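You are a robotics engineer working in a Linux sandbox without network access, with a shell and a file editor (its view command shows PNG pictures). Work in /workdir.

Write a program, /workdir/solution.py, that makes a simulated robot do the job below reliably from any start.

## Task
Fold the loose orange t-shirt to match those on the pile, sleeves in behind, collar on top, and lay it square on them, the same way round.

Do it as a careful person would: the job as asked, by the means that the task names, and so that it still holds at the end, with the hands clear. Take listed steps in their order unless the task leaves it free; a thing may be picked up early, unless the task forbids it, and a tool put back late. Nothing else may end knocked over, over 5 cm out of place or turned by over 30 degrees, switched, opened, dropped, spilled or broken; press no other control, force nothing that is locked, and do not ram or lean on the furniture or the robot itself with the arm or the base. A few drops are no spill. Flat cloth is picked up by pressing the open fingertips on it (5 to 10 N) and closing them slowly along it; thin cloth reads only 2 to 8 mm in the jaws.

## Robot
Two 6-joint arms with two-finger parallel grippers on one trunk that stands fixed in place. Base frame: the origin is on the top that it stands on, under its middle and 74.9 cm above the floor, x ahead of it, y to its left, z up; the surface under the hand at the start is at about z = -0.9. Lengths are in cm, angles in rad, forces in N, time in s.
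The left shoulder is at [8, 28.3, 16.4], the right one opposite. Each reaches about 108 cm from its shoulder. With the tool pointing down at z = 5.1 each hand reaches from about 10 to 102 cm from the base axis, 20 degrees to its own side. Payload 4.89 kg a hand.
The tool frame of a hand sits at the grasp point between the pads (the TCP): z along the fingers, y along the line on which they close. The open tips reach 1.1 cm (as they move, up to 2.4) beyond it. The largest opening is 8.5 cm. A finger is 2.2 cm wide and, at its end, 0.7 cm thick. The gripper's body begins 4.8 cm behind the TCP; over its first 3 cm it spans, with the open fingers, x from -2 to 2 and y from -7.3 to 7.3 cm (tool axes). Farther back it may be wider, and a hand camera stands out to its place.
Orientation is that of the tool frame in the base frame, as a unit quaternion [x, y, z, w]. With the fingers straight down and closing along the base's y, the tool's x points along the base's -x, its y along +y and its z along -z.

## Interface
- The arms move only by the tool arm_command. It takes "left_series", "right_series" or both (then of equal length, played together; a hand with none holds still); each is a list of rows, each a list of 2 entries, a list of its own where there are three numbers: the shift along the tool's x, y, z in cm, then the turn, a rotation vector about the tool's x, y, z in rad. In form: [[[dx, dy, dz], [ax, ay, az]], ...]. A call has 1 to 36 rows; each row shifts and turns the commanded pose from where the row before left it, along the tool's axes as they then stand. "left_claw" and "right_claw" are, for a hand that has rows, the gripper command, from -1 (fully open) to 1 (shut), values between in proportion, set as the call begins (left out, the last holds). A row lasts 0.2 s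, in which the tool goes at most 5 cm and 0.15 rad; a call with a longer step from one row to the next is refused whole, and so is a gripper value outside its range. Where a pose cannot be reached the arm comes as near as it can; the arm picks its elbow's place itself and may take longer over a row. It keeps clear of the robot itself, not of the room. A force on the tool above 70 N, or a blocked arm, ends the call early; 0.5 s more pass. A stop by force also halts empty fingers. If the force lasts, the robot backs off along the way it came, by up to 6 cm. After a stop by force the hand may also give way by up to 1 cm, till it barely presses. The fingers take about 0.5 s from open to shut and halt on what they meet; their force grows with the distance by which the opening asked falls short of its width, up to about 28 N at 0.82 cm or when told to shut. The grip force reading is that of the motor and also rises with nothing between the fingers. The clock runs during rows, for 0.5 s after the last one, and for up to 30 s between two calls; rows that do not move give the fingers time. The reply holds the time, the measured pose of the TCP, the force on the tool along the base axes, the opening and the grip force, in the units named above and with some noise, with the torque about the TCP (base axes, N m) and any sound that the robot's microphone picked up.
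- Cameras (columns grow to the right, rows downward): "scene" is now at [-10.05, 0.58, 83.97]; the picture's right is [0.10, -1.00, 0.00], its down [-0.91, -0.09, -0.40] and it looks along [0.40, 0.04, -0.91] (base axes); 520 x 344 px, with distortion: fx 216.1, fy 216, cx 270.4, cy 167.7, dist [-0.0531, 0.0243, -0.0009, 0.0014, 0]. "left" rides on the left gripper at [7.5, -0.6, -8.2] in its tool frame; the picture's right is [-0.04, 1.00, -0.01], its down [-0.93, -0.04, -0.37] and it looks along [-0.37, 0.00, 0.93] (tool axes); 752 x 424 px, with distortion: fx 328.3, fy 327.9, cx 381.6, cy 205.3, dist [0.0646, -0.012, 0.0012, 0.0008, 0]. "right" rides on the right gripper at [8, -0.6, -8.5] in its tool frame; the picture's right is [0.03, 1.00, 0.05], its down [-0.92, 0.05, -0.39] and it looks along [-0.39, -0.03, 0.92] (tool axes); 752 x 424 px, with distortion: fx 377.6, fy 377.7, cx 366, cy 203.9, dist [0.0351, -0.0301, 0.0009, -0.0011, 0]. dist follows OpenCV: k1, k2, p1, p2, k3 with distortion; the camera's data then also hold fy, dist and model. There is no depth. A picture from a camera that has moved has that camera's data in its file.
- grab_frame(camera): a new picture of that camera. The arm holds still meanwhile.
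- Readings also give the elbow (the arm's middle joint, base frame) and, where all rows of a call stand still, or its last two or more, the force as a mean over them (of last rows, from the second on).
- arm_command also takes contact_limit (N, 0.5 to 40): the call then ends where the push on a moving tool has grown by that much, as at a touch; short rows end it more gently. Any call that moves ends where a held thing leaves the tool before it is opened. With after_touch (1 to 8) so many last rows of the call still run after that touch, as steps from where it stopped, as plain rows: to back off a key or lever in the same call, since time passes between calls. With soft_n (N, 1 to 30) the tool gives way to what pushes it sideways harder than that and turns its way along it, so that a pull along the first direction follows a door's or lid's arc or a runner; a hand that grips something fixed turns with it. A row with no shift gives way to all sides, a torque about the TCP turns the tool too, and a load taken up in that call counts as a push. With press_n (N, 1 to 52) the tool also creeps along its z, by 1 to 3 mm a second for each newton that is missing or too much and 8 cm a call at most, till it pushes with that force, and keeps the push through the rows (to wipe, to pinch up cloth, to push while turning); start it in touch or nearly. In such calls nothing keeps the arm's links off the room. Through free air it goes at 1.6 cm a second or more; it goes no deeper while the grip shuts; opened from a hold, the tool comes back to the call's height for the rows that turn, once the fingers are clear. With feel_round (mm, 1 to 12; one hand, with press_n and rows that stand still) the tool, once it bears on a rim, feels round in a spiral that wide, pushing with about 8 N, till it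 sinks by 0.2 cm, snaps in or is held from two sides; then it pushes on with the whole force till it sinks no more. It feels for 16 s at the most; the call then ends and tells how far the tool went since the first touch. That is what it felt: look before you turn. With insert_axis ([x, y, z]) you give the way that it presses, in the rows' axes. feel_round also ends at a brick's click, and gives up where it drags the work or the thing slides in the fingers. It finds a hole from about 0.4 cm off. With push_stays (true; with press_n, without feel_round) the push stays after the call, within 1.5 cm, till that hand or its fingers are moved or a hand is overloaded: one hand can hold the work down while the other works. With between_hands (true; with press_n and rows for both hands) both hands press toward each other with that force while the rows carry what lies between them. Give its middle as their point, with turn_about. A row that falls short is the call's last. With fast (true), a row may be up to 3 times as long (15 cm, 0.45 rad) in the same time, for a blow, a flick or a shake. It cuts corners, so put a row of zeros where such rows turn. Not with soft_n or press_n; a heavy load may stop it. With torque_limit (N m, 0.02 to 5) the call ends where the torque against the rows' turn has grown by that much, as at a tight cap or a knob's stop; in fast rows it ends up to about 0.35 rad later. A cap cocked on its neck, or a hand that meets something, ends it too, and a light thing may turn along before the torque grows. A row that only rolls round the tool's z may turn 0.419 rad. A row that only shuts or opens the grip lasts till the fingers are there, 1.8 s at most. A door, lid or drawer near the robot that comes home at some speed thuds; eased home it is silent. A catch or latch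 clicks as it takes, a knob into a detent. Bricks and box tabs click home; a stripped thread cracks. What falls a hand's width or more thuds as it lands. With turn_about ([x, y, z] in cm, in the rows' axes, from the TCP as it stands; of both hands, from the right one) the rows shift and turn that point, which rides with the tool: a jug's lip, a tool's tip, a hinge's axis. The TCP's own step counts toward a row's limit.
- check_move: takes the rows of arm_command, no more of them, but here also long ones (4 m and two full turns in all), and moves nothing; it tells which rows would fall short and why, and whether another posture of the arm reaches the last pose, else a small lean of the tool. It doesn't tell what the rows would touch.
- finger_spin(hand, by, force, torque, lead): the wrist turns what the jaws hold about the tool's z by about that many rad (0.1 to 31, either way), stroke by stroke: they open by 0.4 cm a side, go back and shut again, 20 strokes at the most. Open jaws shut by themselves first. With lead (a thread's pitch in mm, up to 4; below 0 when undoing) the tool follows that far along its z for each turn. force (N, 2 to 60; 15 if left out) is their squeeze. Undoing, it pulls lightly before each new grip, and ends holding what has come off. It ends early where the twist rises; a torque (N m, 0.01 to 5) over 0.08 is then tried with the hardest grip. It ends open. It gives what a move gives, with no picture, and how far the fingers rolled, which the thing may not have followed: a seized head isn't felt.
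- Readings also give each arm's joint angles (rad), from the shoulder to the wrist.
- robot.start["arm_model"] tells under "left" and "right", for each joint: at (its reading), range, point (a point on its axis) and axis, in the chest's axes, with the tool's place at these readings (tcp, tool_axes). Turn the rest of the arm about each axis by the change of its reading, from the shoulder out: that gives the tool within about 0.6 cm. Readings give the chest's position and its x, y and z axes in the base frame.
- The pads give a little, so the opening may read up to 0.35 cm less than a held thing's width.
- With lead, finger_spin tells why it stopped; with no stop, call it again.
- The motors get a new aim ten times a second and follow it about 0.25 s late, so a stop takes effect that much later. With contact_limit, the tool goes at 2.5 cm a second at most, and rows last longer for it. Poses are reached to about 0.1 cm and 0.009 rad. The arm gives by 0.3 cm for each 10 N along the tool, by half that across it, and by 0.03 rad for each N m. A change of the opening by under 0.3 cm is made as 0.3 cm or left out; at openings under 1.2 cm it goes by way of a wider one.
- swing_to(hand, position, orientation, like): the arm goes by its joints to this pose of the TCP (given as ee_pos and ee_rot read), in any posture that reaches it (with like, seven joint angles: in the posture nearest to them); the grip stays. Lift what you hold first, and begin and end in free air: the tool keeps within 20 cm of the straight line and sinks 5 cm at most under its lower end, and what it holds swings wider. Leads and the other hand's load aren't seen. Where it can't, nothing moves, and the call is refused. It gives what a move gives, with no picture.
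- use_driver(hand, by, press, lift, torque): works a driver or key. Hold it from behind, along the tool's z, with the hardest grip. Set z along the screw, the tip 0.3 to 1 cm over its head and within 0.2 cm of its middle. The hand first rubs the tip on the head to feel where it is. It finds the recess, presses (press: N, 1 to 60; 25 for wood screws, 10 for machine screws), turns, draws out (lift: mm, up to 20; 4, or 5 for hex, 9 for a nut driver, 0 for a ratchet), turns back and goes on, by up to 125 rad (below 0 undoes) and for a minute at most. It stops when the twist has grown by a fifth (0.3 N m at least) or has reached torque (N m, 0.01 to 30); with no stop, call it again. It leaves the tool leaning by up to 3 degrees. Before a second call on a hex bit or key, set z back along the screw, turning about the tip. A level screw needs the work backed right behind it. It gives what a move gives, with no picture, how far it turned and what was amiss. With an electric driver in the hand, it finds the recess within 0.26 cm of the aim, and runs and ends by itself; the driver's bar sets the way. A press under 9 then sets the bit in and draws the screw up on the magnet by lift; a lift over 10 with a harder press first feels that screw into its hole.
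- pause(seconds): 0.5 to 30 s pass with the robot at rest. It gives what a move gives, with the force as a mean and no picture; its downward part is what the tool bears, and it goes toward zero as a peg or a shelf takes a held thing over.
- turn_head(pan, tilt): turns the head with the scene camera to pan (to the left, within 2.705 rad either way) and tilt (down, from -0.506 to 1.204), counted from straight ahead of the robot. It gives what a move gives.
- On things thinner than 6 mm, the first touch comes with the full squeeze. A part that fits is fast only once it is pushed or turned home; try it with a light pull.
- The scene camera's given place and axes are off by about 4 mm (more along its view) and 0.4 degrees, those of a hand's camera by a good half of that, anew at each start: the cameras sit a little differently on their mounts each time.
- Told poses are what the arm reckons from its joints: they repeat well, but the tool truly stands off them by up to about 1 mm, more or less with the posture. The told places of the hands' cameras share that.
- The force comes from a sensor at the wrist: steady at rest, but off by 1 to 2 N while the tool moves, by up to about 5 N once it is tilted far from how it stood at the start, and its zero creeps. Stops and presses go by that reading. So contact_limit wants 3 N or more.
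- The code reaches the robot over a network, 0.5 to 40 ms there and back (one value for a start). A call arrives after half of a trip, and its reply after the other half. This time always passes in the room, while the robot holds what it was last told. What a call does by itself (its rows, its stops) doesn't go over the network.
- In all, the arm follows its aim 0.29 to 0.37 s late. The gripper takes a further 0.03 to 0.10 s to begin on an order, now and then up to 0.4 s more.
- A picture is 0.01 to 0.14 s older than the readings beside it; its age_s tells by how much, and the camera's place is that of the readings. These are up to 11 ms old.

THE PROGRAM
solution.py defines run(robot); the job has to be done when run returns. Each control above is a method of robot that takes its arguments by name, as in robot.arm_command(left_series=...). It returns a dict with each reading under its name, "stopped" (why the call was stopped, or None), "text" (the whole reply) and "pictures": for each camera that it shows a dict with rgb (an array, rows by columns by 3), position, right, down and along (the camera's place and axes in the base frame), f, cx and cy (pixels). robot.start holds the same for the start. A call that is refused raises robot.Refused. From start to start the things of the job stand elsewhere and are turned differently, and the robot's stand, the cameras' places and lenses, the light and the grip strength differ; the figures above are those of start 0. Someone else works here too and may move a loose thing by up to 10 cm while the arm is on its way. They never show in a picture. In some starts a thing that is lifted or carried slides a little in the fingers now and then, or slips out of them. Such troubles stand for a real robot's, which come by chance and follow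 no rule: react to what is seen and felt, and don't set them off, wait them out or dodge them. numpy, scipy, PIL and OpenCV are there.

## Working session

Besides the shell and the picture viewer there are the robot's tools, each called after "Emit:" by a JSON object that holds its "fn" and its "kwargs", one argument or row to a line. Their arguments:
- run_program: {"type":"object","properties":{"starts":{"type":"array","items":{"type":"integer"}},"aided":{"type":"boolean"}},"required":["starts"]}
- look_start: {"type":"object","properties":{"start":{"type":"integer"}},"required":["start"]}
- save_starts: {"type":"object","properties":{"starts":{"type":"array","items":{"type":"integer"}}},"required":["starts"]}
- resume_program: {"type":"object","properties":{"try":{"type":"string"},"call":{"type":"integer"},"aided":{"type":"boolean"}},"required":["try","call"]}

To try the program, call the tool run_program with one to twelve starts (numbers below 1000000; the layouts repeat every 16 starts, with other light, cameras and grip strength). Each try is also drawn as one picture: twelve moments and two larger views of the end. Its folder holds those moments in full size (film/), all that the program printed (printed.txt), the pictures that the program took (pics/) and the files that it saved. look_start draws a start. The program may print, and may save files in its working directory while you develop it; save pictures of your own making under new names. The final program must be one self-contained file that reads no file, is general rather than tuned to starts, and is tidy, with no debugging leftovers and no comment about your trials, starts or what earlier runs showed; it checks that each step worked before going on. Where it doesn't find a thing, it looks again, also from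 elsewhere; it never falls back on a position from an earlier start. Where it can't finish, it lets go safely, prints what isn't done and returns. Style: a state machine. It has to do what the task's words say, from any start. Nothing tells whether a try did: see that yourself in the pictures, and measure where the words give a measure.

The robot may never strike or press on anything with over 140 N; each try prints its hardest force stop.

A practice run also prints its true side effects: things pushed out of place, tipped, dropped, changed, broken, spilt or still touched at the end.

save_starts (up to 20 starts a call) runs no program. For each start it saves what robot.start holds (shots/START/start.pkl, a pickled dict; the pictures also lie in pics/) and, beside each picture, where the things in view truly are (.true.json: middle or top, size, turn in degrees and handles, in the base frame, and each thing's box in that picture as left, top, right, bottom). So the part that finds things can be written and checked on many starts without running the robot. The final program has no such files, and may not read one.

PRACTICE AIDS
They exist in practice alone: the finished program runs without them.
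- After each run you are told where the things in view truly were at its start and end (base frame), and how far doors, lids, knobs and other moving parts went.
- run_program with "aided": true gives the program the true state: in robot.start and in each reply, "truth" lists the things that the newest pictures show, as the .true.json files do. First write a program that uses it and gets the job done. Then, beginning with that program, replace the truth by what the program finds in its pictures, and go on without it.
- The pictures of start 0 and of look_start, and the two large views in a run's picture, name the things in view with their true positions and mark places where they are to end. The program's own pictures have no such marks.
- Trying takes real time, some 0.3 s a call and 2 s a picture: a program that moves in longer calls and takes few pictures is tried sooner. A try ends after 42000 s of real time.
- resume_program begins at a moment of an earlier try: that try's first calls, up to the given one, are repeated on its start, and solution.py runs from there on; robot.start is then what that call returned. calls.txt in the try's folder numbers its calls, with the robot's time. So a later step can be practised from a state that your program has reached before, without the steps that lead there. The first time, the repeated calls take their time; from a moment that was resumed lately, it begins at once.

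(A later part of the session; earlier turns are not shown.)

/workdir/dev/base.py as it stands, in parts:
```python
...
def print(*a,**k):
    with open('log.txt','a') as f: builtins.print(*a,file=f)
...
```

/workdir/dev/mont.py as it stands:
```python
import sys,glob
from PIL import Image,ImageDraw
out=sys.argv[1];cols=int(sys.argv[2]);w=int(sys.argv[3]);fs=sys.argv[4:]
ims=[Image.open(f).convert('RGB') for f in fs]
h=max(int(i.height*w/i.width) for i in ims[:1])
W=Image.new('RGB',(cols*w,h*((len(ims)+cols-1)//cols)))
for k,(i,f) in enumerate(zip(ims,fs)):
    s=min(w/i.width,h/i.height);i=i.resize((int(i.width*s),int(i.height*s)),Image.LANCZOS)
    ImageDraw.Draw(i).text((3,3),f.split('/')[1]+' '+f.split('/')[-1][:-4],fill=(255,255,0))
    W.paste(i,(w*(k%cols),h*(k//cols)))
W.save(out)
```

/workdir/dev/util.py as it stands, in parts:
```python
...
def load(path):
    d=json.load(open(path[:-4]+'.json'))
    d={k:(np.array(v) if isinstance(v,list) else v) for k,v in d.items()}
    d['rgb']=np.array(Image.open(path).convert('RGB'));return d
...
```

View /workdir/pics/m1.png

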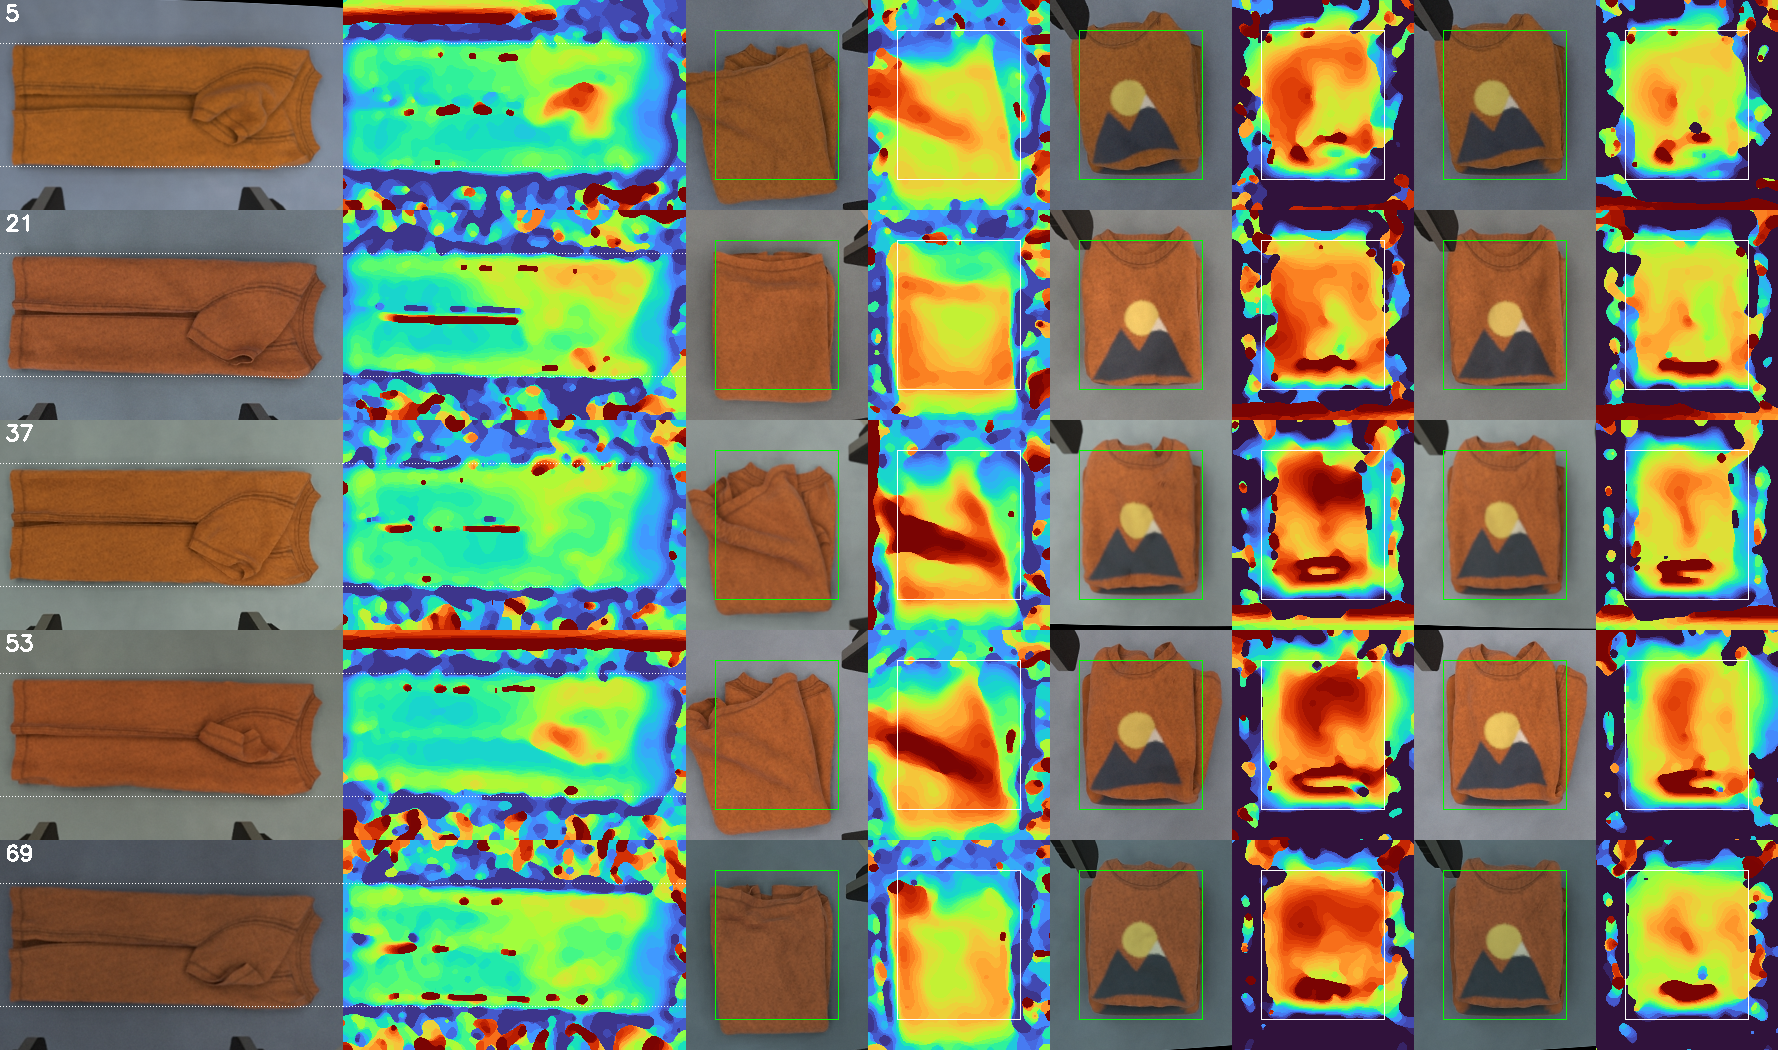

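View /workdir/pics/m.png

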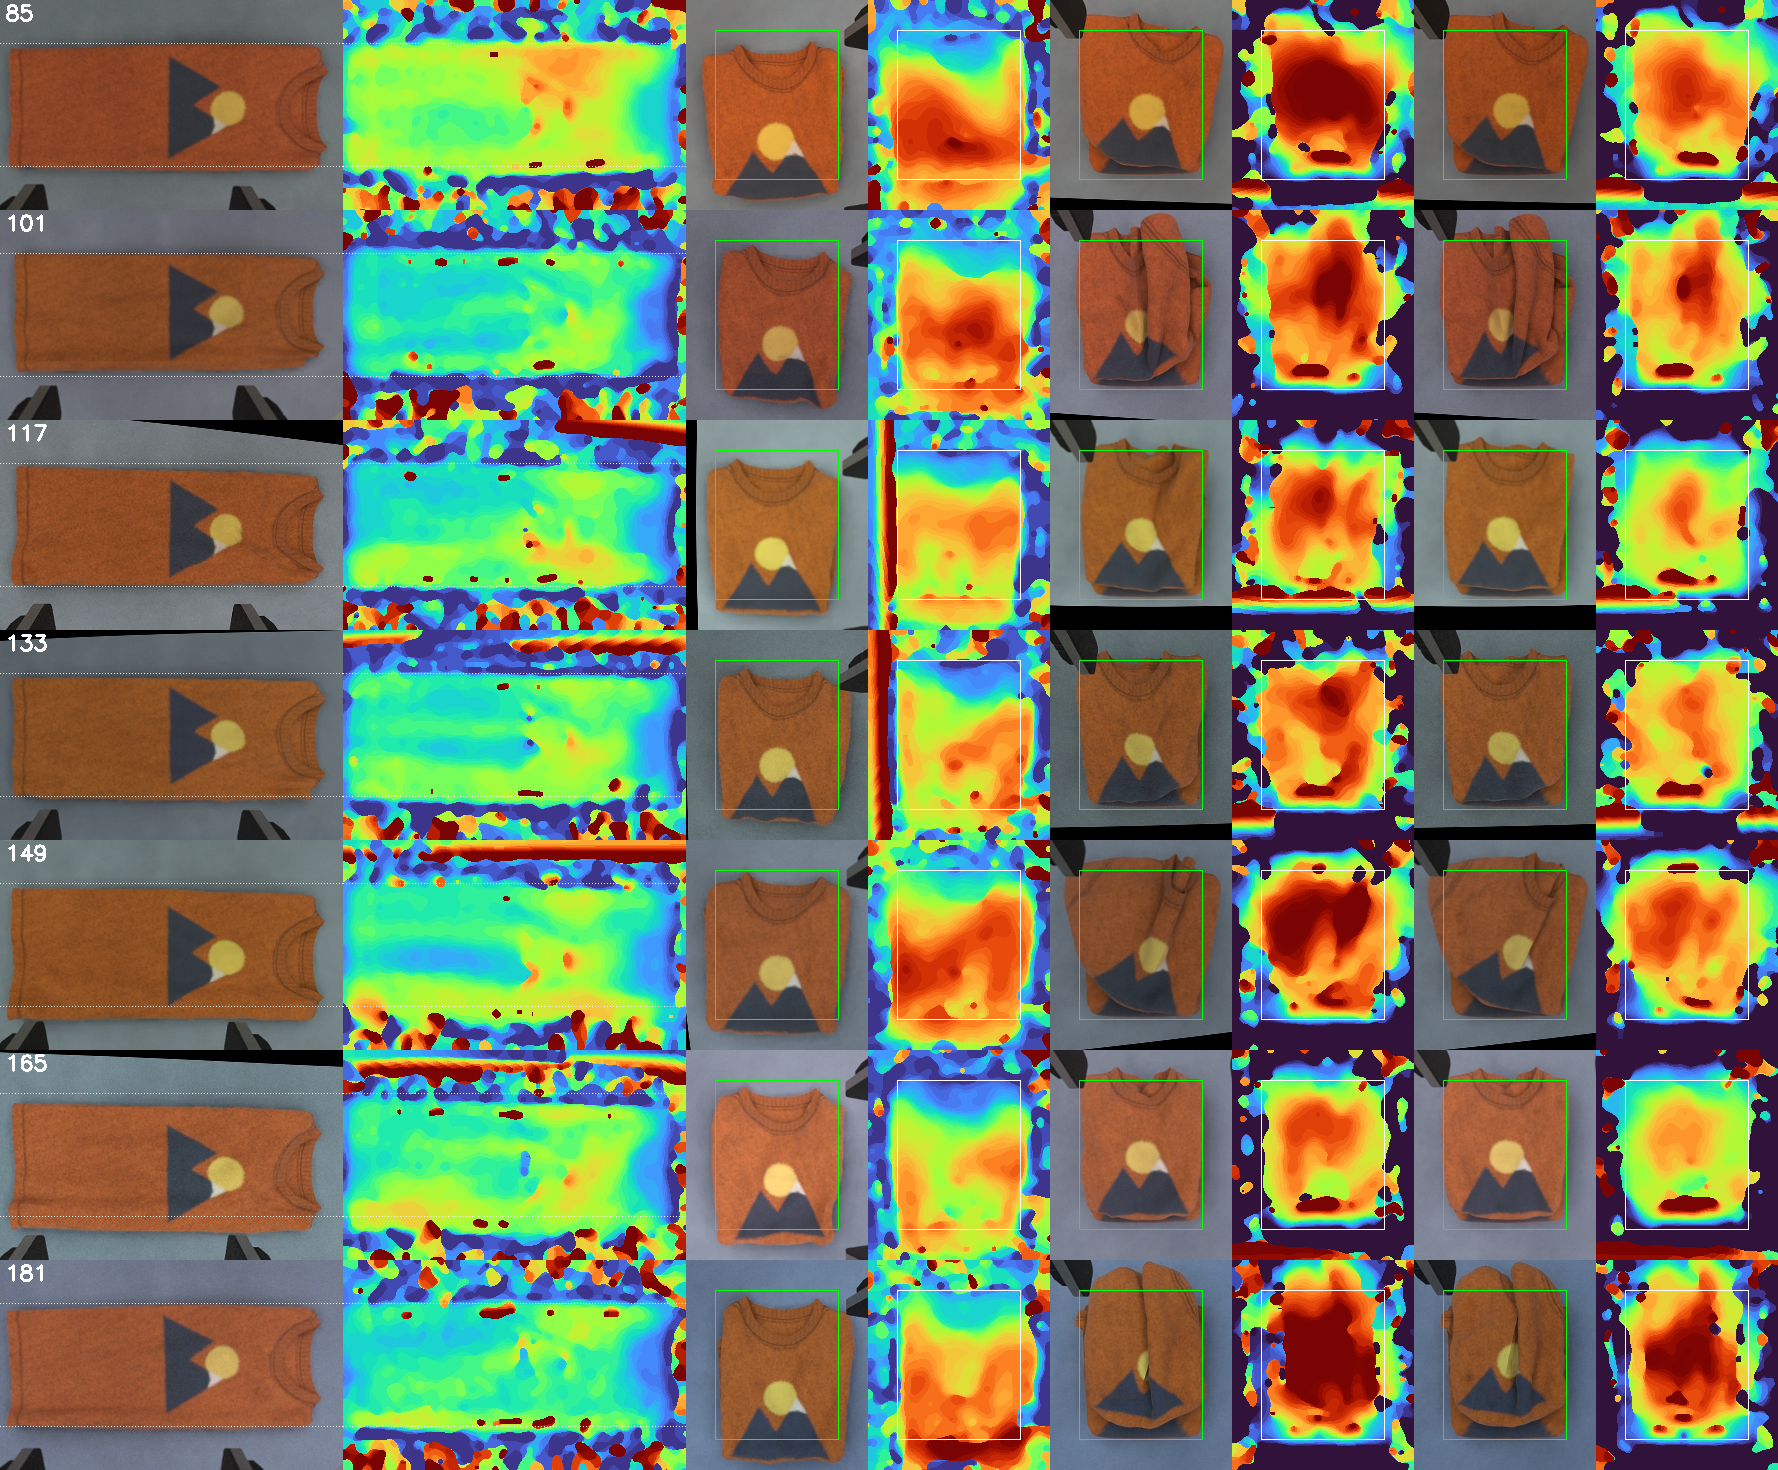

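```bash
cd /workdir && python3 - <<'EOF'
import pickle,numpy as np
d=pickle.load(open('shots/0/start.pkl','rb'))
print(d.keys());print(d['arm_model'])
for s in range(16):
    d=pickle.load(open(f'shots/{s}/start.pkl','rb'))
    m=d['arm_model']
    print(s,d['left_ee_pos'],d['right_ee_pos'],d['left_ee_rot'],d['right_ee_rot'],d['head pan, tilt'],[round(d['pictures'][c]['f']) for c in ('scene','left','right')])
EOF
python3 dev/mont.py pics/m.png 3 620 runs/012_start21/v_{top0,hang3,laid,patside}.png runs/012_start21/film/0[45]*.png
```

```text
dict_keys(['stopped', 'text', 't', 'left_ee_pos', 'left_ee_rot', 'left_force', 'left_torque', 'left_gripper_width', 'left_gripper_force', 'left_joint angles', 'left_elbow', 'right_ee_pos', 'right_ee_rot', 'right_force', 'right_torque', 'right_gripper_width', 'right_gripper_force', 'right_joint angles', 'right_elbow', 'chest position', 'chest axes', 'head pan, tilt', 'pictures', 'arm_model'])
{'left': {'at': [-0.14696, 0.16546, 0.0, 1.45351, 1.61949, 1.57062, -0.14678], 'range': [[-2.96706, 2.96706], [-1.65806, 1.95477], [0.0, 0.0], [0.03491, 2.86234], [-1.15192, 4.76475], [-2.96706, 2.96706], [-3.05433, 3.05433]], 'point': [[6.0, 42.0, 0.0], [8.02, 28.35, 0.0], [8.02, 28.35, 0.0], [13.03, 42.33, 41.92], [51.76, 48.06, 40.04], [53.62, 35.5, 40.04], [63.52, 36.96, 30.04]], 'axis': [[0.0, 0.0, -1.0], [-0.1463, 0.9892, 0.0], [0.0, 0.0, 0.0], [-0.1463, 0.9892, 0.0], [0.1463, -0.9892, 0.0], [0.9892, 0.1463, 0.0005], [-0.0006, 0.0001, 1.0]], 'slides': [False, False, False, False, False, False, False], 'tcp': [63.52, 36.96, 15.84], 'tool_axes': [[-1.0, -0.0001, -0.0006], [-0.0001, 1.0, -0.0001], [0.0006, -0.0001, -1.0]]}, 'right': {'at': [0.21991, 0.05428, 0.0, 1.58476, 1.63764, 1.57341, 0.22078], 'range': [[-2.96706, 2.96706], [-1.65806, 1.95477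], [0.0, 0.0], [0.03491, 2.86234], [-1.15192, 4.76475], [-2.96706, 2.96706], [-3.05433, 3.05433]], 'point': [[6.0, -42.0, 0.0], [2.99, -28.53, 0.0], [2.99, -28.53, 0.0], [8.1, -40.81, 42.44], [46.26, -32.28, 39.77], [43.49, -19.89, 39.77], [53.24, -17.74, 29.75]], 'axis': [[0.0, 0.0, 1.0], [-0.2181, 0.9759, 0.0], [0.0, 0.0, 0.0], [-0.2181, 0.9759, 0.0], [0.2181, -0.9759, 0.0], [-0.9759, -0.2181, 0.0014], [-0.0008, -0.0028, -1.0]], 'slides': [False, False, False, False, False, False, False], 'tcp': [53.23, -17.78, 15.55], 'tool_axes': [[-1.0, 0.0009, 0.0008], [0.0009, 1.0, -0.0028], [-0.0008, -0.0028, -1.0]]}}
0 [63.53, 36.97, 32.23] [53.24, -17.78, 31.94] [0.0, 1.0, 0.0, 0.0] [0.001, 1.0, -0.002, 0.0] [0.098, 1.155] [216, 328, 378]
1 [44.29, 47.14, 26.66] [47.35, -3.85, 30.0] [0.001, 1.0, 0.001, 0.0] [0.0, 1.0, 0.0, 0.002] [0.557, 1.031] [281, 306, 377]
2 [53.05, 18.29, 31.76] [58.76, -25.46, 33.23] [-0.001, 1.0, -0.001, 0.0] [0.001, 1.0, 0.0, 0.0] [0.0, 1.079] [273, 324, 387]
3 [49.61, 54.8, 28.28] [38.38, 6.04, 29.74] [0.0, 1.0, 0.001, 0.002] [-0.001, 1.0, 0.0, 0.001] [0.693, 1.045] [238, 322, 357]
4 [69.91, 37.13, 25.37] [62.7, -31.9, 30.99] [-0.001, 1.0, 0.0, 0.0] [0.0, 1.0, 0.001, 0.002] [0.157, 1.222] [277, 368, 344]
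5 [59.25, 32.95, 28.34] [54.36, -13.94, 25.29] [-0.001, 1.0, 0.0, 0.0] [0.0, 1.0, 0.0, 0.0] [0.073, 1.072] [262, 367, 320]
6 [54.88, 51.8, 29.08] [38.7, 3.5, 32.23] [0.0, 1.0, 0.0, 0.0] [0.0, 1.0, 0.001, 0.0] [0.291, 1.009] [257, 357, 330]
7 [38.65, -3.92, 33.4] [44.81, -54.22, 27.63] [0.0, 1.0, 0.0, 0.0] [0.0, 1.0, -0.001, 0.001] [-0.213, 1.1] [232, 323, 331]
8 [52.92, 18.39, 29.49] [53.15, -18.01, 32.14] [-0.001, 1.0, -0.001, -0.001] [0.002, 1.0, 0.001, -0.001] [-0.276, 1.063] [209, 390, 375]
9 [41.47, 56.08, 28.77] [47.26, 4.39, 30.55] [0.0, 1.0, 0.001, 0.0] [-0.001, 1.0, 0.0, 0.0] [0.461, 1.061] [288, 305, 342]
10 [60.49, 21.96, 31.55] [52.56, -34.15, 30.88] [-0.001, 1.0, 0.0, 0.0] [0.0, 1.0, 0.0, 0.0] [-0.112, 1.154] [240, 390, 316]
11 [58.92, 36.39, 31.68] [55.18, -10.24, 31.79] [0.001, 1.0, 0.0, -0.001] [0.0, 1.0, 0.0, 0.001] [0.218, 1.121] [283, 344, 307]
12 [49.6, 59.44, 25.78] [56.08, -0.95, 23.52] [0.0, 1.0, 0.001, 0.001] [0.0, 1.0, 0.0, 0.0] [0.71, 0.998] [288, 357, 313]
13 [56.61, 29.87, 23.23] [57.82, -20.17, 28.8] [0.0, 1.0, 0.0, 0.0] [0.0, 1.0, 0.0, 0.0] [0.12, 1.122] [255, 344, 340]
14 [56.43, 23.88, 27.12] [65.21, -34.64, 27.65] [0.0, 1.0, 0.0, 0.0] [0.0, 1.0, 0.0, 0.0] [0.194, 1.164] [265, 357, 377]
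15 [47.4, -2.26, 27.64] [49.46, -53.39, 31.26] [0.0, 1.0, 0.0, 0.0] [0.0, 1.0, -0.001, 0.001] [-0.459, 1.094] [289, 354, 343]
```

View /workdir/pics/m.png

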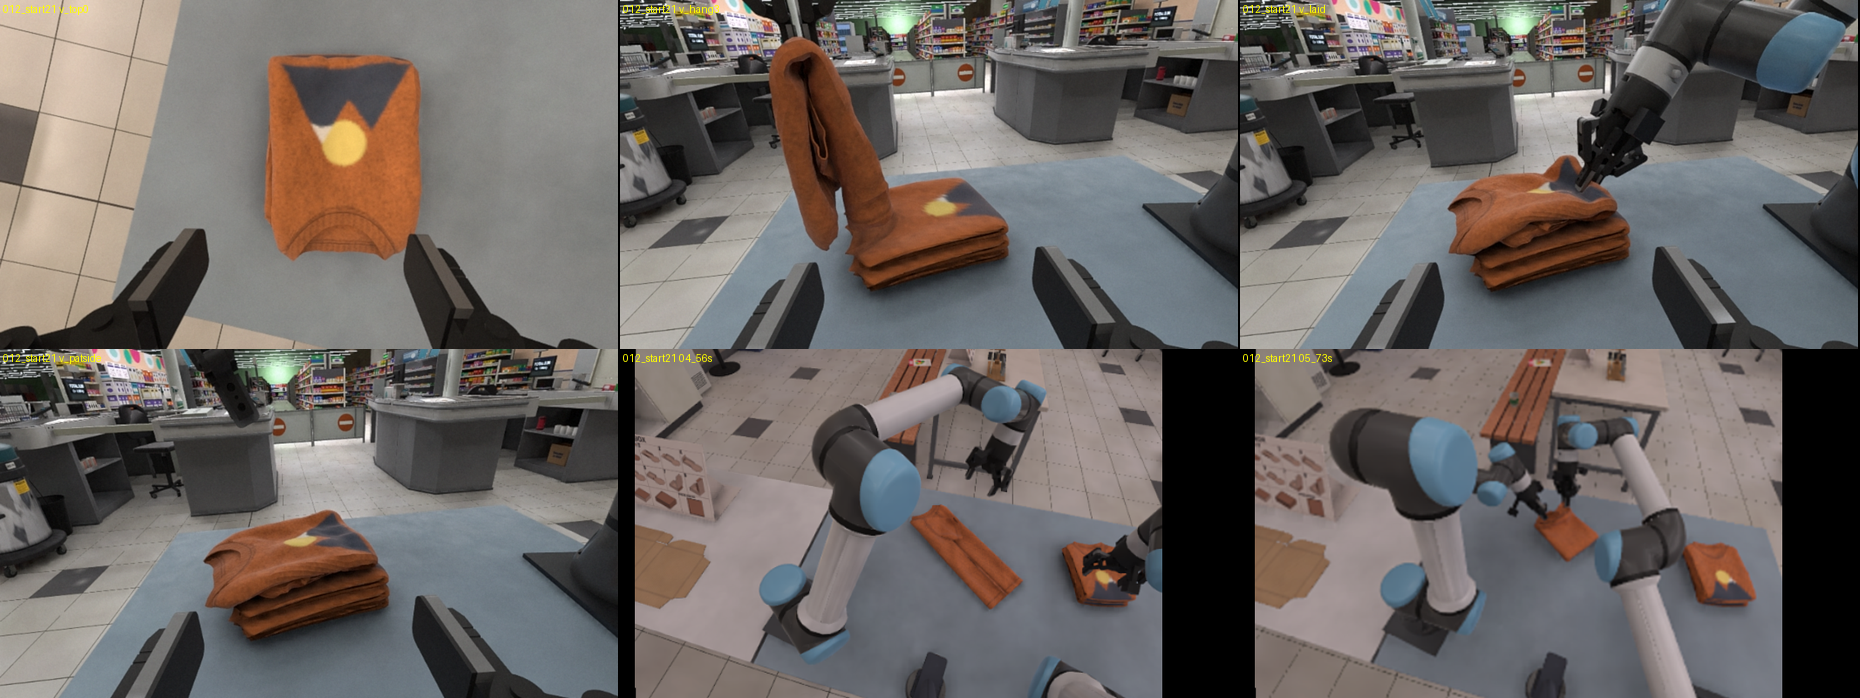

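```bash
cd /workdir && cat > solution.py <<'EOF'
import numpy as np, pickle
from scipy.spatial.transform import Rotation as Rot
def rot(p): return Rot.from_rotvec([-p[5],p[4],0])*Rot.from_euler('z',p[3])*Rot.from_quat([0,1,0,0])
def run(robot):
    s=robot.start;rng=np.random.default_rng(int(s['pictures']['scene']['f']*100));out=[]
    for k in range(500):
        h=('left','right')[k%2];sg=1 if h=='left' else -1;B=np.array([6,42*sg])
        p0=np.array(s[h+'_ee_pos']);d=p0[:2]-B;az=np.arctan2(d[1],d[0])
        a=np.array([az,np.hypot(*d),p0[2],-az,0,0])
        t=rng.uniform(0,.8)*(rng.random()<.7);td=rng.uniform(0,6.28)
        b=np.array([-sg*rng.uniform(-.7,2.4),rng.uniform(10,34),rng.uniform(3,45),rng.uniform(-2.6,2.6),t*np.cos(td),t*np.sin(td)])
        if k%6>=4: b[0]=-sg*rng.uniform(1.3,2);b[1]=rng.uniform(28,75);b[2]=rng.choice([3,rng.uniform(3,45)])
        if k%20>=18: b[1]=rng.uniform(75,105);b[0]=-sg*rng.uniform(0,1.2)
        P=[];rows=[];p,R=p0,Rot.from_quat(s[h+'_ee_rot'])
        for f in 1-np.linspace(1,0,31)[1:]**1.4:
            c=a+(b-a)*f;q=np.array([B[0]+c[1]*np.cos(c[0]),B[1]+c[1]*np.sin(c[0]),c[2],c[3]+c[0],c[4],c[5]]);Q=rot(q)
            rows.append([R.inv().apply(q[:3]-p).tolist(),(R.inv()*Q).as_rotvec().tolist()]);p,R=q[:3],Q;P.append(q)
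        try: r=robot.check_move(**{h+'_series':rows})
        except robot.Refused as e: r={'text':'REF '+str(e)}
        out.append((h,np.array(P),r))
    pickle.dump(out,open('cal.pkl','wb'))
EOF
```

```text
(no output)
```

Emit:
{"fn": "run_program", "kwargs": {
  "starts": [0,4,13],
  "aided": true
}}

```text
start 0: the program ran to its end; ended at 5 s after 500 calls; force stops 0; side effects: none; picture: runs/013_start0/film.png
truly, at the start (base frame, cm): orange t-shirt middle [33.4, 2.9, -0.7], its own corners (two of the hem, then the upper outer ends) [[5.4, -2.5, -0.8], [29.6, -25.3, -0.7], [59.4, -6.2, -0.8], [22.8, 28.5, -0.6]], the middle of its top edge [47.3, 17.7, -0.8], 100% lying open; folded orange t-shirt middle [60.5, -28.2, 4.0]; folded orange t-shirt middle [60.0, -27.8, 2.0]; folded orange t-shirt middle [60.3, -28.6, 0.0]
truly, at the end (base frame, cm): orange t-shirt middle [33.4, 2.9, -0.7], its own corners (two of the hem, then the upper outer ends) [[5.4, -2.5, -0.8], [29.6, -25.3, -0.7], [59.4, -6.2, -0.8], [22.8, 28.5, -0.6]], the middle of its top edge [47.3, 17.7, -0.8], 100% lying open; folded orange t-shirt middle [60.5, -28.2, 4.0]; folded orange t-shirt middle [60.0, -27.8, 2.0]; folded orange t-shirt middle [60.3, -28.6, 0.0]

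start 4: the program ran to its end; ended at 4 s after 500 calls; force stops 0; side effects: none; picture: runs/013_start4/film.png
truly, at the start (base frame, cm): orange t-shirt middle [27.1, 2.4, 0.0], its own corners (two of the hem, then the upper outer ends) [[3.1, -13.0, -0.1], [34.1, -25.3, 0.0], [54.8, 3.8, 0.0], [7.9, 22.3, 0.0]], the middle of its top edge [34.6, 21.3, -0.1], 100% lying open; folded orange t-shirt middle [55.9, -21.1, 4.7]; folded orange t-shirt middle [55.6, -20.6, 2.7]; folded orange t-shirt middle [55.5, -21.4, 0.7]
truly, at the end (base frame, cm): orange t-shirt middle [27.1, 2.4, 0.0], its own corners (two of the hem, then the upper outer ends) [[3.1, -13.0, -0.1], [34.1, -25.3, 0.0], [54.8, 3.8, 0.0], [7.9, 22.3, 0.0]], the middle of its top edge [34.6, 21.3, -0.1], 100% lying open; folded orange t-shirt middle [55.9, -21.1, 4.7]; folded orange t-shirt middle [55.6, -20.6, 2.7]; folded orange t-shirt middle [55.5, -21.4, 0.7]

start 13: the program ran to its end; ended at 5 s after 500 calls; force stops 0; side effects: none; picture: runs/013_start13/film.png
truly, at the start (base frame, cm): orange t-shirt middle [35.2, 8.3, 0.1], its own corners (two of the hem, then the upper outer ends) [[20.3, 32.6, 0.0], [7.4, 1.9, 0.1], [36.1, -19.4, 0.1], [55.5, 27.2, 0.1]], the middle of its top edge [53.9, 0.5, 0.0], 100% lying open
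truly, at the end (base frame, cm): orange t-shirt middle [35.2, 8.3, 0.1], its own corners (two of the hem, then the upper outer ends) [[20.3, 32.6, 0.0], [7.4, 1.9, 0.1], [36.1, -19.4, 0.1], [55.5, 27.2, 0.1]], the middle of its top edge [53.9, 0.5, 0.0], 100% lying open
```

```bash
cd /workdir && python3 - <<'EOF'
import pickle,re,collections,glob
D=sum([pickle.load(open(f,'rb')) for f in glob.glob('runs/013_*/cal.pkl')],[])
print([ (k,v) for k,v in D[1][2].items() if k not in('text',)][:30])
for d in D[:5]: print(d[2]['text'][:500])
C=collections.Counter()
for h,P,r in D:
    m=re.search(r'\(row (\d+): ([^;)]*)',r['text']);C[re.sub(r'[\d.]+ cm','N cm',m.group(2)) if m else r['text'][:40]]+=1
print(C.most_common(20))
EOF
```

```text
[('stopped', None), ('right hand would fall short', "row 24, 25, 26, 27, 28, 29, 30 (row 24: the arm would meet the robot's body; short by 0.5 cm and 0.0 rad; no clear posture reaches the last pose from here; it does with the tool turned by [-0.349, -0.349, -0.175] rad about the base axes)"), ('truth', [{'name': 'orange t-shirt', 'centre': [27.1, 2.4, 0.0], 'corners': [[54.8, 3.8, 0.0], [7.9, 22.3, 0.0], [3.1, -13.0, -0.1], [34.1, -25.3, 0.0]], 'top_z': 0.6, 'own_corners': [[3.1, -13.0, -0.1], [34.1, -25.3, 0.0], [54.8, 3.8, 0.0], [7.9, 22.3, 0.0]], 'lies_open': 1.0, 'neck': [34.6, 21.3, -0.1]}, {'name': 'folded orange t-shirt', 'centre': [55.9, -21.1, 4.7], 'corners': [[57.4, -8.3, 5.4], [42.6, -22.6, 4.9], [51.0, -33.7, 4.8], [68.6, -23.3, 5.3]], 'top_z': 5.8}, {'name': 'folded orange t-shirt', 'centre': [55.6, -20.6, 2.7], 'corners': [[56.9, -7.8, 3.3], [42.4, -22.3, 3.0], [51.0, -33.3, 2.9], [68.3, -22.5, 3.4]], 'top_z': 3.7}, {'name': 'folded orange t-shirt', 'centre': [55.5, -21.4, 0.7], 'corners': [[57.4, -8.8, -0.2], [42.3, -22.5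, 1.0], [50.4, -33.8, 1.0], [68.1, -23.9, 1.4]], 'top_z': 1.7}]), ('pictures', {})]
left hand would fall short: row 21, 22, 23, 24, 25, 26, 27, 28, 29, 30 (row 21: the arm would meet the robot's body; short by 2.6 cm and 0.087 rad; no clear posture reaches the last pose from here; it does with the tool turned by [-0.07, -0.471, 0.227] rad about the base axes)
right hand would fall short: row 24, 25, 26, 27, 28, 29, 30 (row 24: the arm would meet the robot's body; short by 0.5 cm and 0.0 rad; no clear posture reaches the last pose from here; it does with the tool turned by [-0.349, -0.349, -0.175] rad about the base axes)
every row is in reach
every row is in reach
left hand would fall short: row 21, 22, 23, 24, 25, 26, 27, 28, 29, 30 (row 21: the arm would meet the robot's body; short by 2.4 cm and 0.0 rad; another posture of the arm reaches the last pose)
[('every row is in reach', 777), ("the arm would meet the robot's body", 386), ('the arm would meet the other arm', 189), ('joint 3 at its end (1 is at the shoulder', 75), ("the arm can't take that pose from this posture", 37), ('joint 6 at its end (1 is at the shoulder', 36)]
```

```bash
cd /workdir && mkdir -p src && cat > src/a_geometry.py <<'EOF'
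import itertools

import cv2
import numpy as np
from scipy.optimize import least_squares
from scipy.spatial.transform import Rotation

HANDS = ("left", "right")
OTHER = {"left": "right", "right": "left"}
UP = np.array([0.0, 0.0, 1.0])
FULL_OPENING = 8.5


# ---------------------------------------------------------------- geometry

def unit(angle):
    return np.stack([np.cos(angle), np.sin(angle), np.zeros_like(angle)], -1)


def bearing(vector):
    return np.arctan2(vector[..., 1], vector[..., 0])


def wrap(angle):
    return (angle + np.pi) % (2 * np.pi) - np.pi


def length(vector):
    return np.linalg.norm(vector, axis=-1)


class Frame:
    """A level frame on a garment: a runs across it, l toward its collar, h up."""

    def __init__(self, origin, yaw):
        self.origin, self.yaw = np.array(origin, float), float(yaw)
        self.along, self.across = unit(self.yaw), unit(self.yaw - np.pi / 2)
        self.axes = np.array([self.across, self.along, UP])

    def __call__(self, a, l, h=0.0):
        return self.origin + np.stack(np.broadcast_arrays(a, l, h), -1) @ self.axes

    def local(self, points):
        return (points - self.origin) @ self.axes.T

    def moved(self, a=0.0, l=0.0, h=0.0, turn=0.0):
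        return Frame(self(a, l, h), self.yaw + turn)

    def pose(self, a, l, h, yaw=0.0, lean_a=0.0, lean_l=0.0):
        """Tool poses (x, y, z, yaw, lean x, lean y); the wrist leans the way of the lean."""
        a, l, h, yaw, lean_a, lean_l = np.broadcast_arrays(a, l, h, yaw, lean_a, lean_l)
        lean = np.stack([lean_a, lean_l], -1) @ self.axes[:2, :2]
        return np.concatenate([self(a, l, h), (self.yaw + yaw)[..., None], lean], -1)


def orientation(pose):
    """At yaw 0 and no lean the fingers point down and close along the base's y."""
    zero = np.zeros_like(pose[..., 0])
    lean = Rotation.from_rotvec(np.stack([-pose[..., 5], pose[..., 4], zero], -1))
    spin = Rotation.from_rotvec(np.stack([zero, zero, pose[..., 3]], -1))
    return lean * spin * Rotation.from_quat([0, 1, 0, 0])


def pose_from(position, quaternion):
    rotation = Rotation.from_quat(quaternion)
    back = rotation.apply(-UP)
    lean = unit(bearing(back))[:2] * np.arctan2(length(back[:2]), back[2])
    upright = Rotation.from_rotvec([lean[1], -lean[0], 0]) * rotation
    return np.array([*position, bearing(upright.apply([-1, 0, 0])), *lean])


def finger_reach(opening):
    """How far the fingertips stand out beyond the TCP."""
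    return 2.4 - 1.3 * (opening / FULL_OPENING) ** 2
EOF
cat > src/b_arm.py <<'EOF'


# ---------------------------------------------------------------- the arms' reach and room

def gap(centres_a, radii_a, centres_b, radii_b):
    """The least clearance between two sets of balls, for each of a row of postures."""
    square = ((centres_a ** 2).sum(-1)[..., :, None] + (centres_b ** 2).sum(-1)[..., None, :]
              - 2 * centres_a @ np.swapaxes(centres_b, -1, -2))
    return (np.sqrt(np.abs(square)) - radii_a[:, None] - radii_b).min((-1, -2))


class Arm:
    """One arm, elbow up, as a chain of balls: tells how much room a tool pose leaves."""

    # Balls of the hand in the tool frame: x, y, z, radius.
    HAND = np.array([[0, 1.5, 0, 1.8], [0, -1.5, 0, 1.8], [0, 4.2, -5.5, 2.7], [0, -4.2, -5.5, 2.7],
                     [0, 0, -9, 3.8], [0, 0, -13.5, 4], [-3.3, 0, -9.5, 2.8], [7.5, 0, -10, 2.8]])
    MAST = np.array([[0, 0, 2, 6], [3.5, 0, 10, 4.5], [-3.5, 0, 10, 4.5], [0, 0, 86, 14]])
    MAST_RADIUS = 2.0
    RADII = np.r_[7.5, 6.5, 6.5, 6.5, [5.0] * 7, 6, 6, 6, [4.2] * 7, [4.3] * 7, HAND[:, 3]]
    TRUNK, FOREARM, WRIST, GRIPPER = slice(0, 11), slice(14, 21), slice(21, None), slice(28, None)

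    def __init__(self, model, chest):
        point = np.array(model["point"])
        self.base = point[0] + chest
        self.side = np.sign(self.base[1])
        inward = (point[1] - point[0]) / length(point[1] - point[0])
        self.offsets = (point[[1, 3, 5]] - point[0]) @ inward
        self.upper = length(np.cross(point[3] - point[0], inward))
        self.fore = length(point[4] - point[3])
        self.link = abs((point[6] - point[5]) @ model["axis"][5])
        self.tool = abs((np.array(model["tcp"]) - point[5]) @ model["axis"][6])
        self.swing_limit, self.roll_limit = model["range"][0][1], model["range"][6][1]

    def posture(self, poses):
        """Ball centres, the last joint's angle and the slack to the joints' ends (as cm)."""
        axes = orientation(poses).as_matrix()
        back = -axes[:, :, 2]
        wrist = poses[:, :3] + self.tool * back
        radius = length((wrist - self.base)[:, :2])
        swing = (bearing(wrist - self.base)
                 + self.side * np.arcsin(np.minimum(self.offsets[2] / radius, 1)))
        outward, inward = unit(swing), unit(swing - self.side * np.pi / 2)
        link = np.cross(back, inward) * self.side
        bend = length(link)
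        link /= bend[:, None]
        knuckle = wrist - self.link * link
        span = knuckle - self.offsets[2] * inward - self.base
        reach = length(span)
        cosine = (self.upper ** 2 + reach ** 2 - self.fore ** 2) / (2 * self.upper * reach)
        rise = np.arctan2(span[:, 2], (span * outward).sum(-1)) + np.arccos(np.clip(cosine, -1, 1))
        elbow = self.base + self.upper * (np.cos(rise)[:, None] * outward + np.sin(rise)[:, None] * UP)
        roll = np.arctan2(-(axes[:, :, 1] * link).sum(-1), -(axes[:, :, 0] * link).sum(-1))
        roll = poses[:, 3] - swing + wrap(roll - poses[:, 3] + swing)

        foot = np.broadcast_to(self.base, wrist.shape)
        upper_side, fore_side = self.offsets[0] * inward, self.offsets[1] * inward
        chain = [(foot - 10 * UP, 0), (foot, 1), (foot + upper_side, 2), (elbow + upper_side, 8),
                 (elbow + fore_side, 2), (foot + span + fore_side, 8), (knuckle, 2), (wrist, 2),
                 (wrist - 7 * back, 2)]
        balls = [chain[0][0]]
        for (start, _), (end, count) in zip(chain, chain[1:]):
            balls += [start + (end - start) * (k + 1) / count for k in range(count)]
        balls += [poses[:, :3] + axes @ ball[:3] for ball in self.HAND]
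        slack = np.min([self.upper + self.fore - reach, reach - 15, radius - self.offsets[2] - 2,
                        20 * (self.roll_limit - abs(roll)), 20 * (self.swing_limit - abs(swing)),
                        20 * (bend - 0.3)], 0)
        return np.stack(balls, 1), roll, slack

    def own_room(self, balls):
        """Clearance of the arm from itself and from the camera mast."""
        radii = self.RADII
        return np.array([
            gap(balls[:, self.WRIST], radii[self.WRIST], balls[:, self.TRUNK], radii[self.TRUNK]),
            gap(balls[:, self.GRIPPER], radii[self.GRIPPER], balls[:, self.FOREARM], radii[self.FOREARM]),
            gap(balls, radii, self.MAST[:, :3], self.MAST[:, 3]),
            (length(balls[..., :2]) - radii).min(1) - self.MAST_RADIUS])
EOF
cat > dev/cal.py <<'EOF'
import pickle,re,glob,collections
exec(open('src/a_geometry.py').read()+open('src/b_arm.py').read())
np.set_printoptions(precision=1,suppress=True,linewidth=170)
ok=[];bad=collections.defaultdict(list)
for s in (0,4,13):
    st=pickle.load(open(f'shots/{s}/start.pkl','rb'));A={h:Arm(st['arm_model'][h],np.array(st['chest position'])) for h in HANDS}
    B0={}
    for h in HANDS:
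        b,roll,sl=A[h].posture(pose_from(st[h+'_ee_pos'],st[h+'_ee_rot'])[None]);B0[h]=b
        print(b.shape,len(Arm.RADII),b[0,13],st[h+'_elbow'],round(roll[0],3),st[h+'_joint angles'][6])
    for h,P,r in pickle.load(open(f'runs/013_start{s}/cal.pkl','rb')):
        m=re.search(r'\(row (\d+): ([^;)]*)',r['text']);n=int(m.group(1))-1 if m else 30
        b,roll,sl=A[h].posture(P);M=np.c_[sl,A[h].own_room(b).T,gap(b,Arm.RADII,B0[OTHER[h]],Arm.RADII)]
        ok.append(M[:n])
        if m: bad[m.group(2)].append((M[n],P[n],h,b[n]))
ok=np.concatenate(ok);print('ok min',ok.min(0),'\n',np.sort(ok,0)[[5,20,50]])
for k,v in bad.items():
    M=np.array([x[0] for x in v]);m=M.min(1);print(k,np.percentile(m,[50,75,90,97,100]))
    if 'body' in k:
        for j in range(5):
            mm=M[:,1:5].argmin(1)==j-1
            if mm.any(): print(' col',j,mm.sum(),np.percentile(M[mm,j],[50,75,90,97,100]))
    for i in np.argsort(-m)[:8]: print('    ',v[i][0],v[i][1],v[i][2])
EOF
python3 dev/cal.py
```

```text
(1, 36, 3) 36 [13.  42.3 58.3] [13.01, 42.29, 58.3] -0.147 -0.147
(1, 36, 3) 36 [  8.1 -40.8  58.8] [8.1, -40.8, 58.78] -0.223 0.222
(1, 36, 3) 36 [20.1 43.2 56.5] [20.12, 43.19, 56.49] -0.132 -0.134
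(1, 36, 3) 36 [ 12.9 -41.7  58.4] [12.92, -41.7, 58.32] 0.06 -0.059
(1, 36, 3) 36 [ 8.8 41.4 58.8] [8.81, 41.39, 58.81] -0.025 -0.024
(1, 36, 3) 36 [ 11.6 -40.4  58.5] [11.61, -40.38, 58.51] -0.158 0.159
ok min [-94.    0.2   4.2  -5.3  -6.2  -3.9] 
 [[-2.3  1.   4.5 -4.3 -5.8 -1.8]
 [-2.   1.6  5.2 -3.5 -5.3 -0.1]
 [-1.6  2.1  6.1 -2.9 -4.5  1. ]]
the arm would meet the robot's body [-0.7  0.8  2.1  3.1  4.3]
 col 1 170 [2.  2.9 4.  4.3 5.9]
 col 3 53 [-3.6 -2.6 -1.3  0.6  2.9]
 col 4 163 [-2.2 -0.4  3.8  6.1  7.6]
     [ 4.3  5.9 15.9 18.1  6.3 32.2] [30.4 33.4 20.1  0.7 -0.2  0.3] left
     [ 4.5  4.1 12.9 18.3  5.1 31.4] [28.4 44.7 16.1  0.4 -0.1 -0.1] left
     [ 4.   6.9 13.7 18.1  5.7 29.6] [25.4 41.4 24.   1.5  0.   0. ] left
     [ 4.   6.9 15.3 17.8  4.1 27.6] [29.9 38.8 22.8 -0.9 -0.2  0.1] left
     [ 4.3 12.9 15.3 18.6  3.9 30.6] [32.3 41.9 29.1  2.2 -0.3  0. ] left
     [ 3.8  3.7 12.7 12.6 13.9 38.7] [  1.6 -28.6   6.1   4.   -0.3   0.4] right
     [ 3.6 10.1 11.7 17.9  5.  33.9] [ 21.2 -48.5  27.6   1.5   0.2   0.3] right
     [ 5.1  3.6 15.1 16.9 11.1 39.9] [ 27.8 -38.4  13.1   1.9   0.2  -0.6] right
the arm can't take that pose from this posture [-2.6 -2.4 -2.3 -2.2 -2.2]
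     [-2.2  1.9 10.3 14.1 11.8 36.2] [ 5.  24.  29.4 -1.1  0.3  0.3] left
     [-2.2 10.3 15.  25.9 19.  46.4] [ -4.4 -23.5  32.3   0.1  -0.1  -0.6] right
     [-2.2 19.8 12.6 11.7  4.9 29. ] [ 25.1 -45.3  42.6  -0.7  -0.4   0.6] right
     [-2.3 15.  13.2 20.7 16.7 40.9] [ 6.8 20.3 36.4 -1.3 -0.4  0.5] left
     [-2.4  8.6 15.1 19.6 17.6 41.7] [ 7.8 21.  30.7 -2.2 -0.3  0.4] left
     [-2.4  9.   7.4 14.6  8.8 30. ] [ 2.6 32.3 35.6 -1.2  0.5 -0. ] left
     [-2.4  5.3 13.5 18.8 20.5 44.5] [12.5 27.5 26.4 -2.4 -0.5  0.1] left
     [-2.4  4.  13.  11.3  9.2 32.7] [ 16.6 -30.6  28.7   1.2  -0.1  -0. ] right
joint 3 at its end (1 is at the shoulder [-1.  -0.7 -0.5 -0.5 -0.4]
     [-0.4 35.6 11.1 18.6 20.4 24.7] [88.2  1.5  7.6 -1.2  0.   0. ] left
     [-0.5 35.7  9.1 18.6 20.5 30.2] [ 84.6 -14.6  10.3  -0.9   0.1   0.6] right
     [-0.5 35.7 13.3 18.5 20.4 27.6] [86.7 -3.4 16.7 -1.4  0.   0. ] right
     [-0.5 35.7 13.2 18.1 20.5 35.9] [93.5 32.8 20.9  1.   0.   0. ] left
     [-0.5 35.7 15.4 18.  20.2 36.2] [104.2  19.9   8.9   0.5  -0.4   0.2] left
     [-0.5 31.4 10.6 18.4 20.3 32.6] [75.1 -6.4 28.   0.6  0.3 -0.1] right
     [-0.5 35.7 13.8 18.3 20.2 28.9] [91.7  7.2  3.   1.   0.   0. ] left
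     [-0.5 34.3 13.7 18.6 21.2 44. ] [86.8 36.8 12.7  1.3  0.4  0.3] left
the arm would meet the other arm [0.9 2.  3.2 4.3 5.7]
     [13.6 31.4 14.  16.5 12.1  5.7] [14.9  8.2 28.   2.5  0.5  0.4] right
     [13.4 31.3 13.4 16.9 13.2  5. ] [38.  20.3 27.5  3.  -0.3 -0.1] right
     [11.4 32.7 13.6 14.3 15.7  4.6] [28.4 16.7 40.1  0.7  0.   0. ] right
     [13.2 31.2 12.  17.  13.6  4.4] [28.7  9.2 22.9  0.3 -0.1  0.4] right
     [14.  31.6 14.  16.9 12.4  4.3] [25.4 22.4 24.8  1.1  0.   0. ] right
     [12.5 30.7 11.3 15.1  5.7  4.3] [24.6 17.1 35.8  1.1 -0.5 -0.1] right
     [13.8 31.1 12.8 18.4 10.7  4.3] [ 18.  -10.4  27.6   0.1   0.   -0.3] left
     [12.9 30.7  8.9 14.7  6.1  4.1] [ 22.4 -11.2  32.5  -2.1  -0.3  -0.1] left
joint 6 at its end (1 is at the shoulder [-2.  -1.2 -1.1 -1.  -0.7]
     [-0.7  8.8 13.4 18.  20.1 40. ] [13.9 22.  30.  -3.1  0.7  0.2] left
     [-1.  14.1 14.1 14.9  9.1 30.2] [ 8.6 15.5 24.8 -3.9  0.4 -0.2] left
     [-1.1 21.6 15.5 15.9  7.6 28.4] [ 7.2 10.4 41.7 -3.5  0.7  0.3] left
     [-1.1 27.6 14.9  7.   4.  27.2] [  2.  -10.5  44.    4.1   0.3  -0.1] right
     [-1.1  5.1 13.5 23.2  2.4 26.8] [ 26.1 -42.6  29.1   1.6  -0.2  -0.5] right
     [-1.1 15.5 13.1 19.1 12.5 37.4] [ 27.  -50.6  42.4   1.5  -0.3  -0.6] right
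     [-1.2 29.3 17.2 13.9  9.   9.1] [ 8.6 -9.7 28.  -4.   0.7  0.1] left
     [-1.2  9.  12.7 18.  20.4 43.7] [10.8 25.9 33.2 -3.1  0.3  0.1] left
```

```bash
cd /workdir && cat > dev/cal2.py <<'EOF'
import pickle,re,glob,collections
exec(open('src/a_geometry.py').read()+open('src/b_arm.py').read())
np.set_printoptions(precision=0,suppress=True,linewidth=200)
ok=[];bad=[]
for s in (0,4,13):
    st=pickle.load(open(f'shots/{s}/start.pkl','rb'));A={h:Arm(st['arm_model'][h],np.array(st['chest position'])) for h in HANDS}
    for h,P,r in pickle.load(open(f'runs/013_start{s}/cal.pkl','rb')):
        if r['text'].startswith('REF'): continue
        m=re.search(r'\(row (\d+): ([^;)]*)',r['text']);n=int(m.group(1))-1 if m else 30
        b,roll,sl=A[h].posture(P);own=A[h].own_room(b)
        good=np.minimum.accumulate(sl)>-1
        ok.append(b[:n][good[:n]])
        if m and 'body' in m.group(2) and own[0,n]>6.5 and good[n]: bad.append(b[n])
ok=np.concatenate(ok);bad=np.array(bad);print(len(ok),len(bad))
pickle.dump((ok,bad),open('/tmp/okbad.pkl','wb'))
C=ok.reshape(-1,3);R=np.tile(Arm.RADII,len(ok));k=length(C[:,:2])<35;C,R=C[k],R[k]
xs=np.arange(-14,14,2);print('   ',xs*1.)
for z in range(0,80,5): print('%3d'%z,np.array([(length(C-[x,0,z])-R).min() for x in xs]))
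d=length(bad[...,:2])-Arm.RADII;j=d.argmin(1)
for i in np.argsort(-d.min(1))[:60:2]: print(j[i],bad[i,j[i]],round(d[i].min(),1),end=' | ')
EOF
python3 dev/cal2.py; python3 -c "
from PIL import Image
i=Image.open('/workdir/runs/011_start165/v_pinch.png').crop((440,0,752,300)).resize((936,900));i.save('/workdir/pics/m.png')"
```

```text
38755 183
    [-14. -12. -10.  -8.  -6.  -4.  -2.   0.   2.   4.   6.   8.  10.  12.]
  0 [14. 13. 12. 11. 10.  9.  7.  6.  5.  3.  2.  1.  1.  1.]
  5 [11. 10.  9.  8.  7.  6.  4.  3.  2.  0. -1. -1. -2. -1.]
 10 [ 9.  7.  6.  4.  3.  2.  2.  1. -0. -1. -2. -2. -2. -2.]
 15 [ 9.  7.  5.  3.  2.  1.  1.  0. -2. -2. -3. -3. -3. -3.]
 20 [ 6.  6.  5.  4.  3.  2.  1. -1. -2. -3. -3. -4. -4. -4.]
 25 [ 4.  3.  4.  4.  3.  2.  1. -1. -3. -4. -3. -4. -4. -4.]
 30 [ 3.  2.  3.  3.  2.  1. -1. -2. -3. -3. -4. -4. -4. -4.]
 35 [ 3.  3.  4.  3.  1. -0. -2. -3. -3. -3. -4. -4. -4. -3.]
 40 [ 3.  3.  3.  2.  1. -1. -3. -3. -3. -4. -4. -4. -3. -4.]
 45 [ 4.  4.  2.  1. -0. -2. -3. -4. -3. -4. -4. -4. -4. -4.]
 50 [ 3.  2.  1.  0. -1. -2. -3. -3. -3. -3. -4. -4. -4. -4.]
 55 [ 5.  3.  1. -1. -3. -3. -4. -4. -4. -4. -4. -3. -4. -4.]
 60 [ 5.  3.  1. -1. -3. -3. -3. -4. -4. -3. -3. -3. -3. -3.]
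 65 [ 5.  3.  1. -1. -2. -3. -3. -3. -4. -4. -3. -3. -3. -3.]
 70 [ 5.  4.  2.  0. -1. -1. -1. -1. -1. -1. -1. -1. -1. -2.]
 75 [8. 7. 6. 5. 4. 4. 4. 3. 3. 4. 3. 3. 4. 3.]
11 [-14.   8.  37.] 9.6 | 11 [-12.  -8.  40.] 8.3 | 11 [-12.   8.  39.] 8.1 | 11 [-11.   7.  38.] 7.1 | 11 [-10.  -8.  40.] 6.7 | 11 [-11.  -6.  37.] 6.1 | 11 [-8.  8. 42.] 5.9 | 28 [ 7. -2.  3.] 5.2 | 34 [-1.  8. 42.] 5.0 | 11 [-7.  8. 42.] 4.7 | 34 [ 1. -7. 11.] 4.6 | 31 [ 7.  0. 10.] 4.5 | 31 [ 6. -2. 10.] 3.7 | 11 [-7. -7. 41.] 3.7 | 31 [ 4. -5. 11.] 3.4 | 24 [ 7. -1. 29.] 3.2 | 31 [ 5.  2. 15.] 3.0 | 30 [ 5. -3. 11.] 2.9 | 30 [ 5. -1. 12.] 2.6 | 30 [ 4. -3. 13.] 2.4 | 24 [ 6. -3. 27.] 2.3 | 23 [ 6. -1. 29.] 2.2 | 26 [-6.  3. 53.] 2.1 | 31 [ 4.  1. 13.] 1.8 | 31 [ 2.  4. 14.] 1.8 | 30 [ 3.  3. 20.] 1.7 | 30 [ 3. -3. 17.] 1.6 | 30 [ 3.  3. 11.] 1.6 | 34 [-1.  4. 49.] 1.5 | 11 [-4.  6. 41.] 1.2 | 
```

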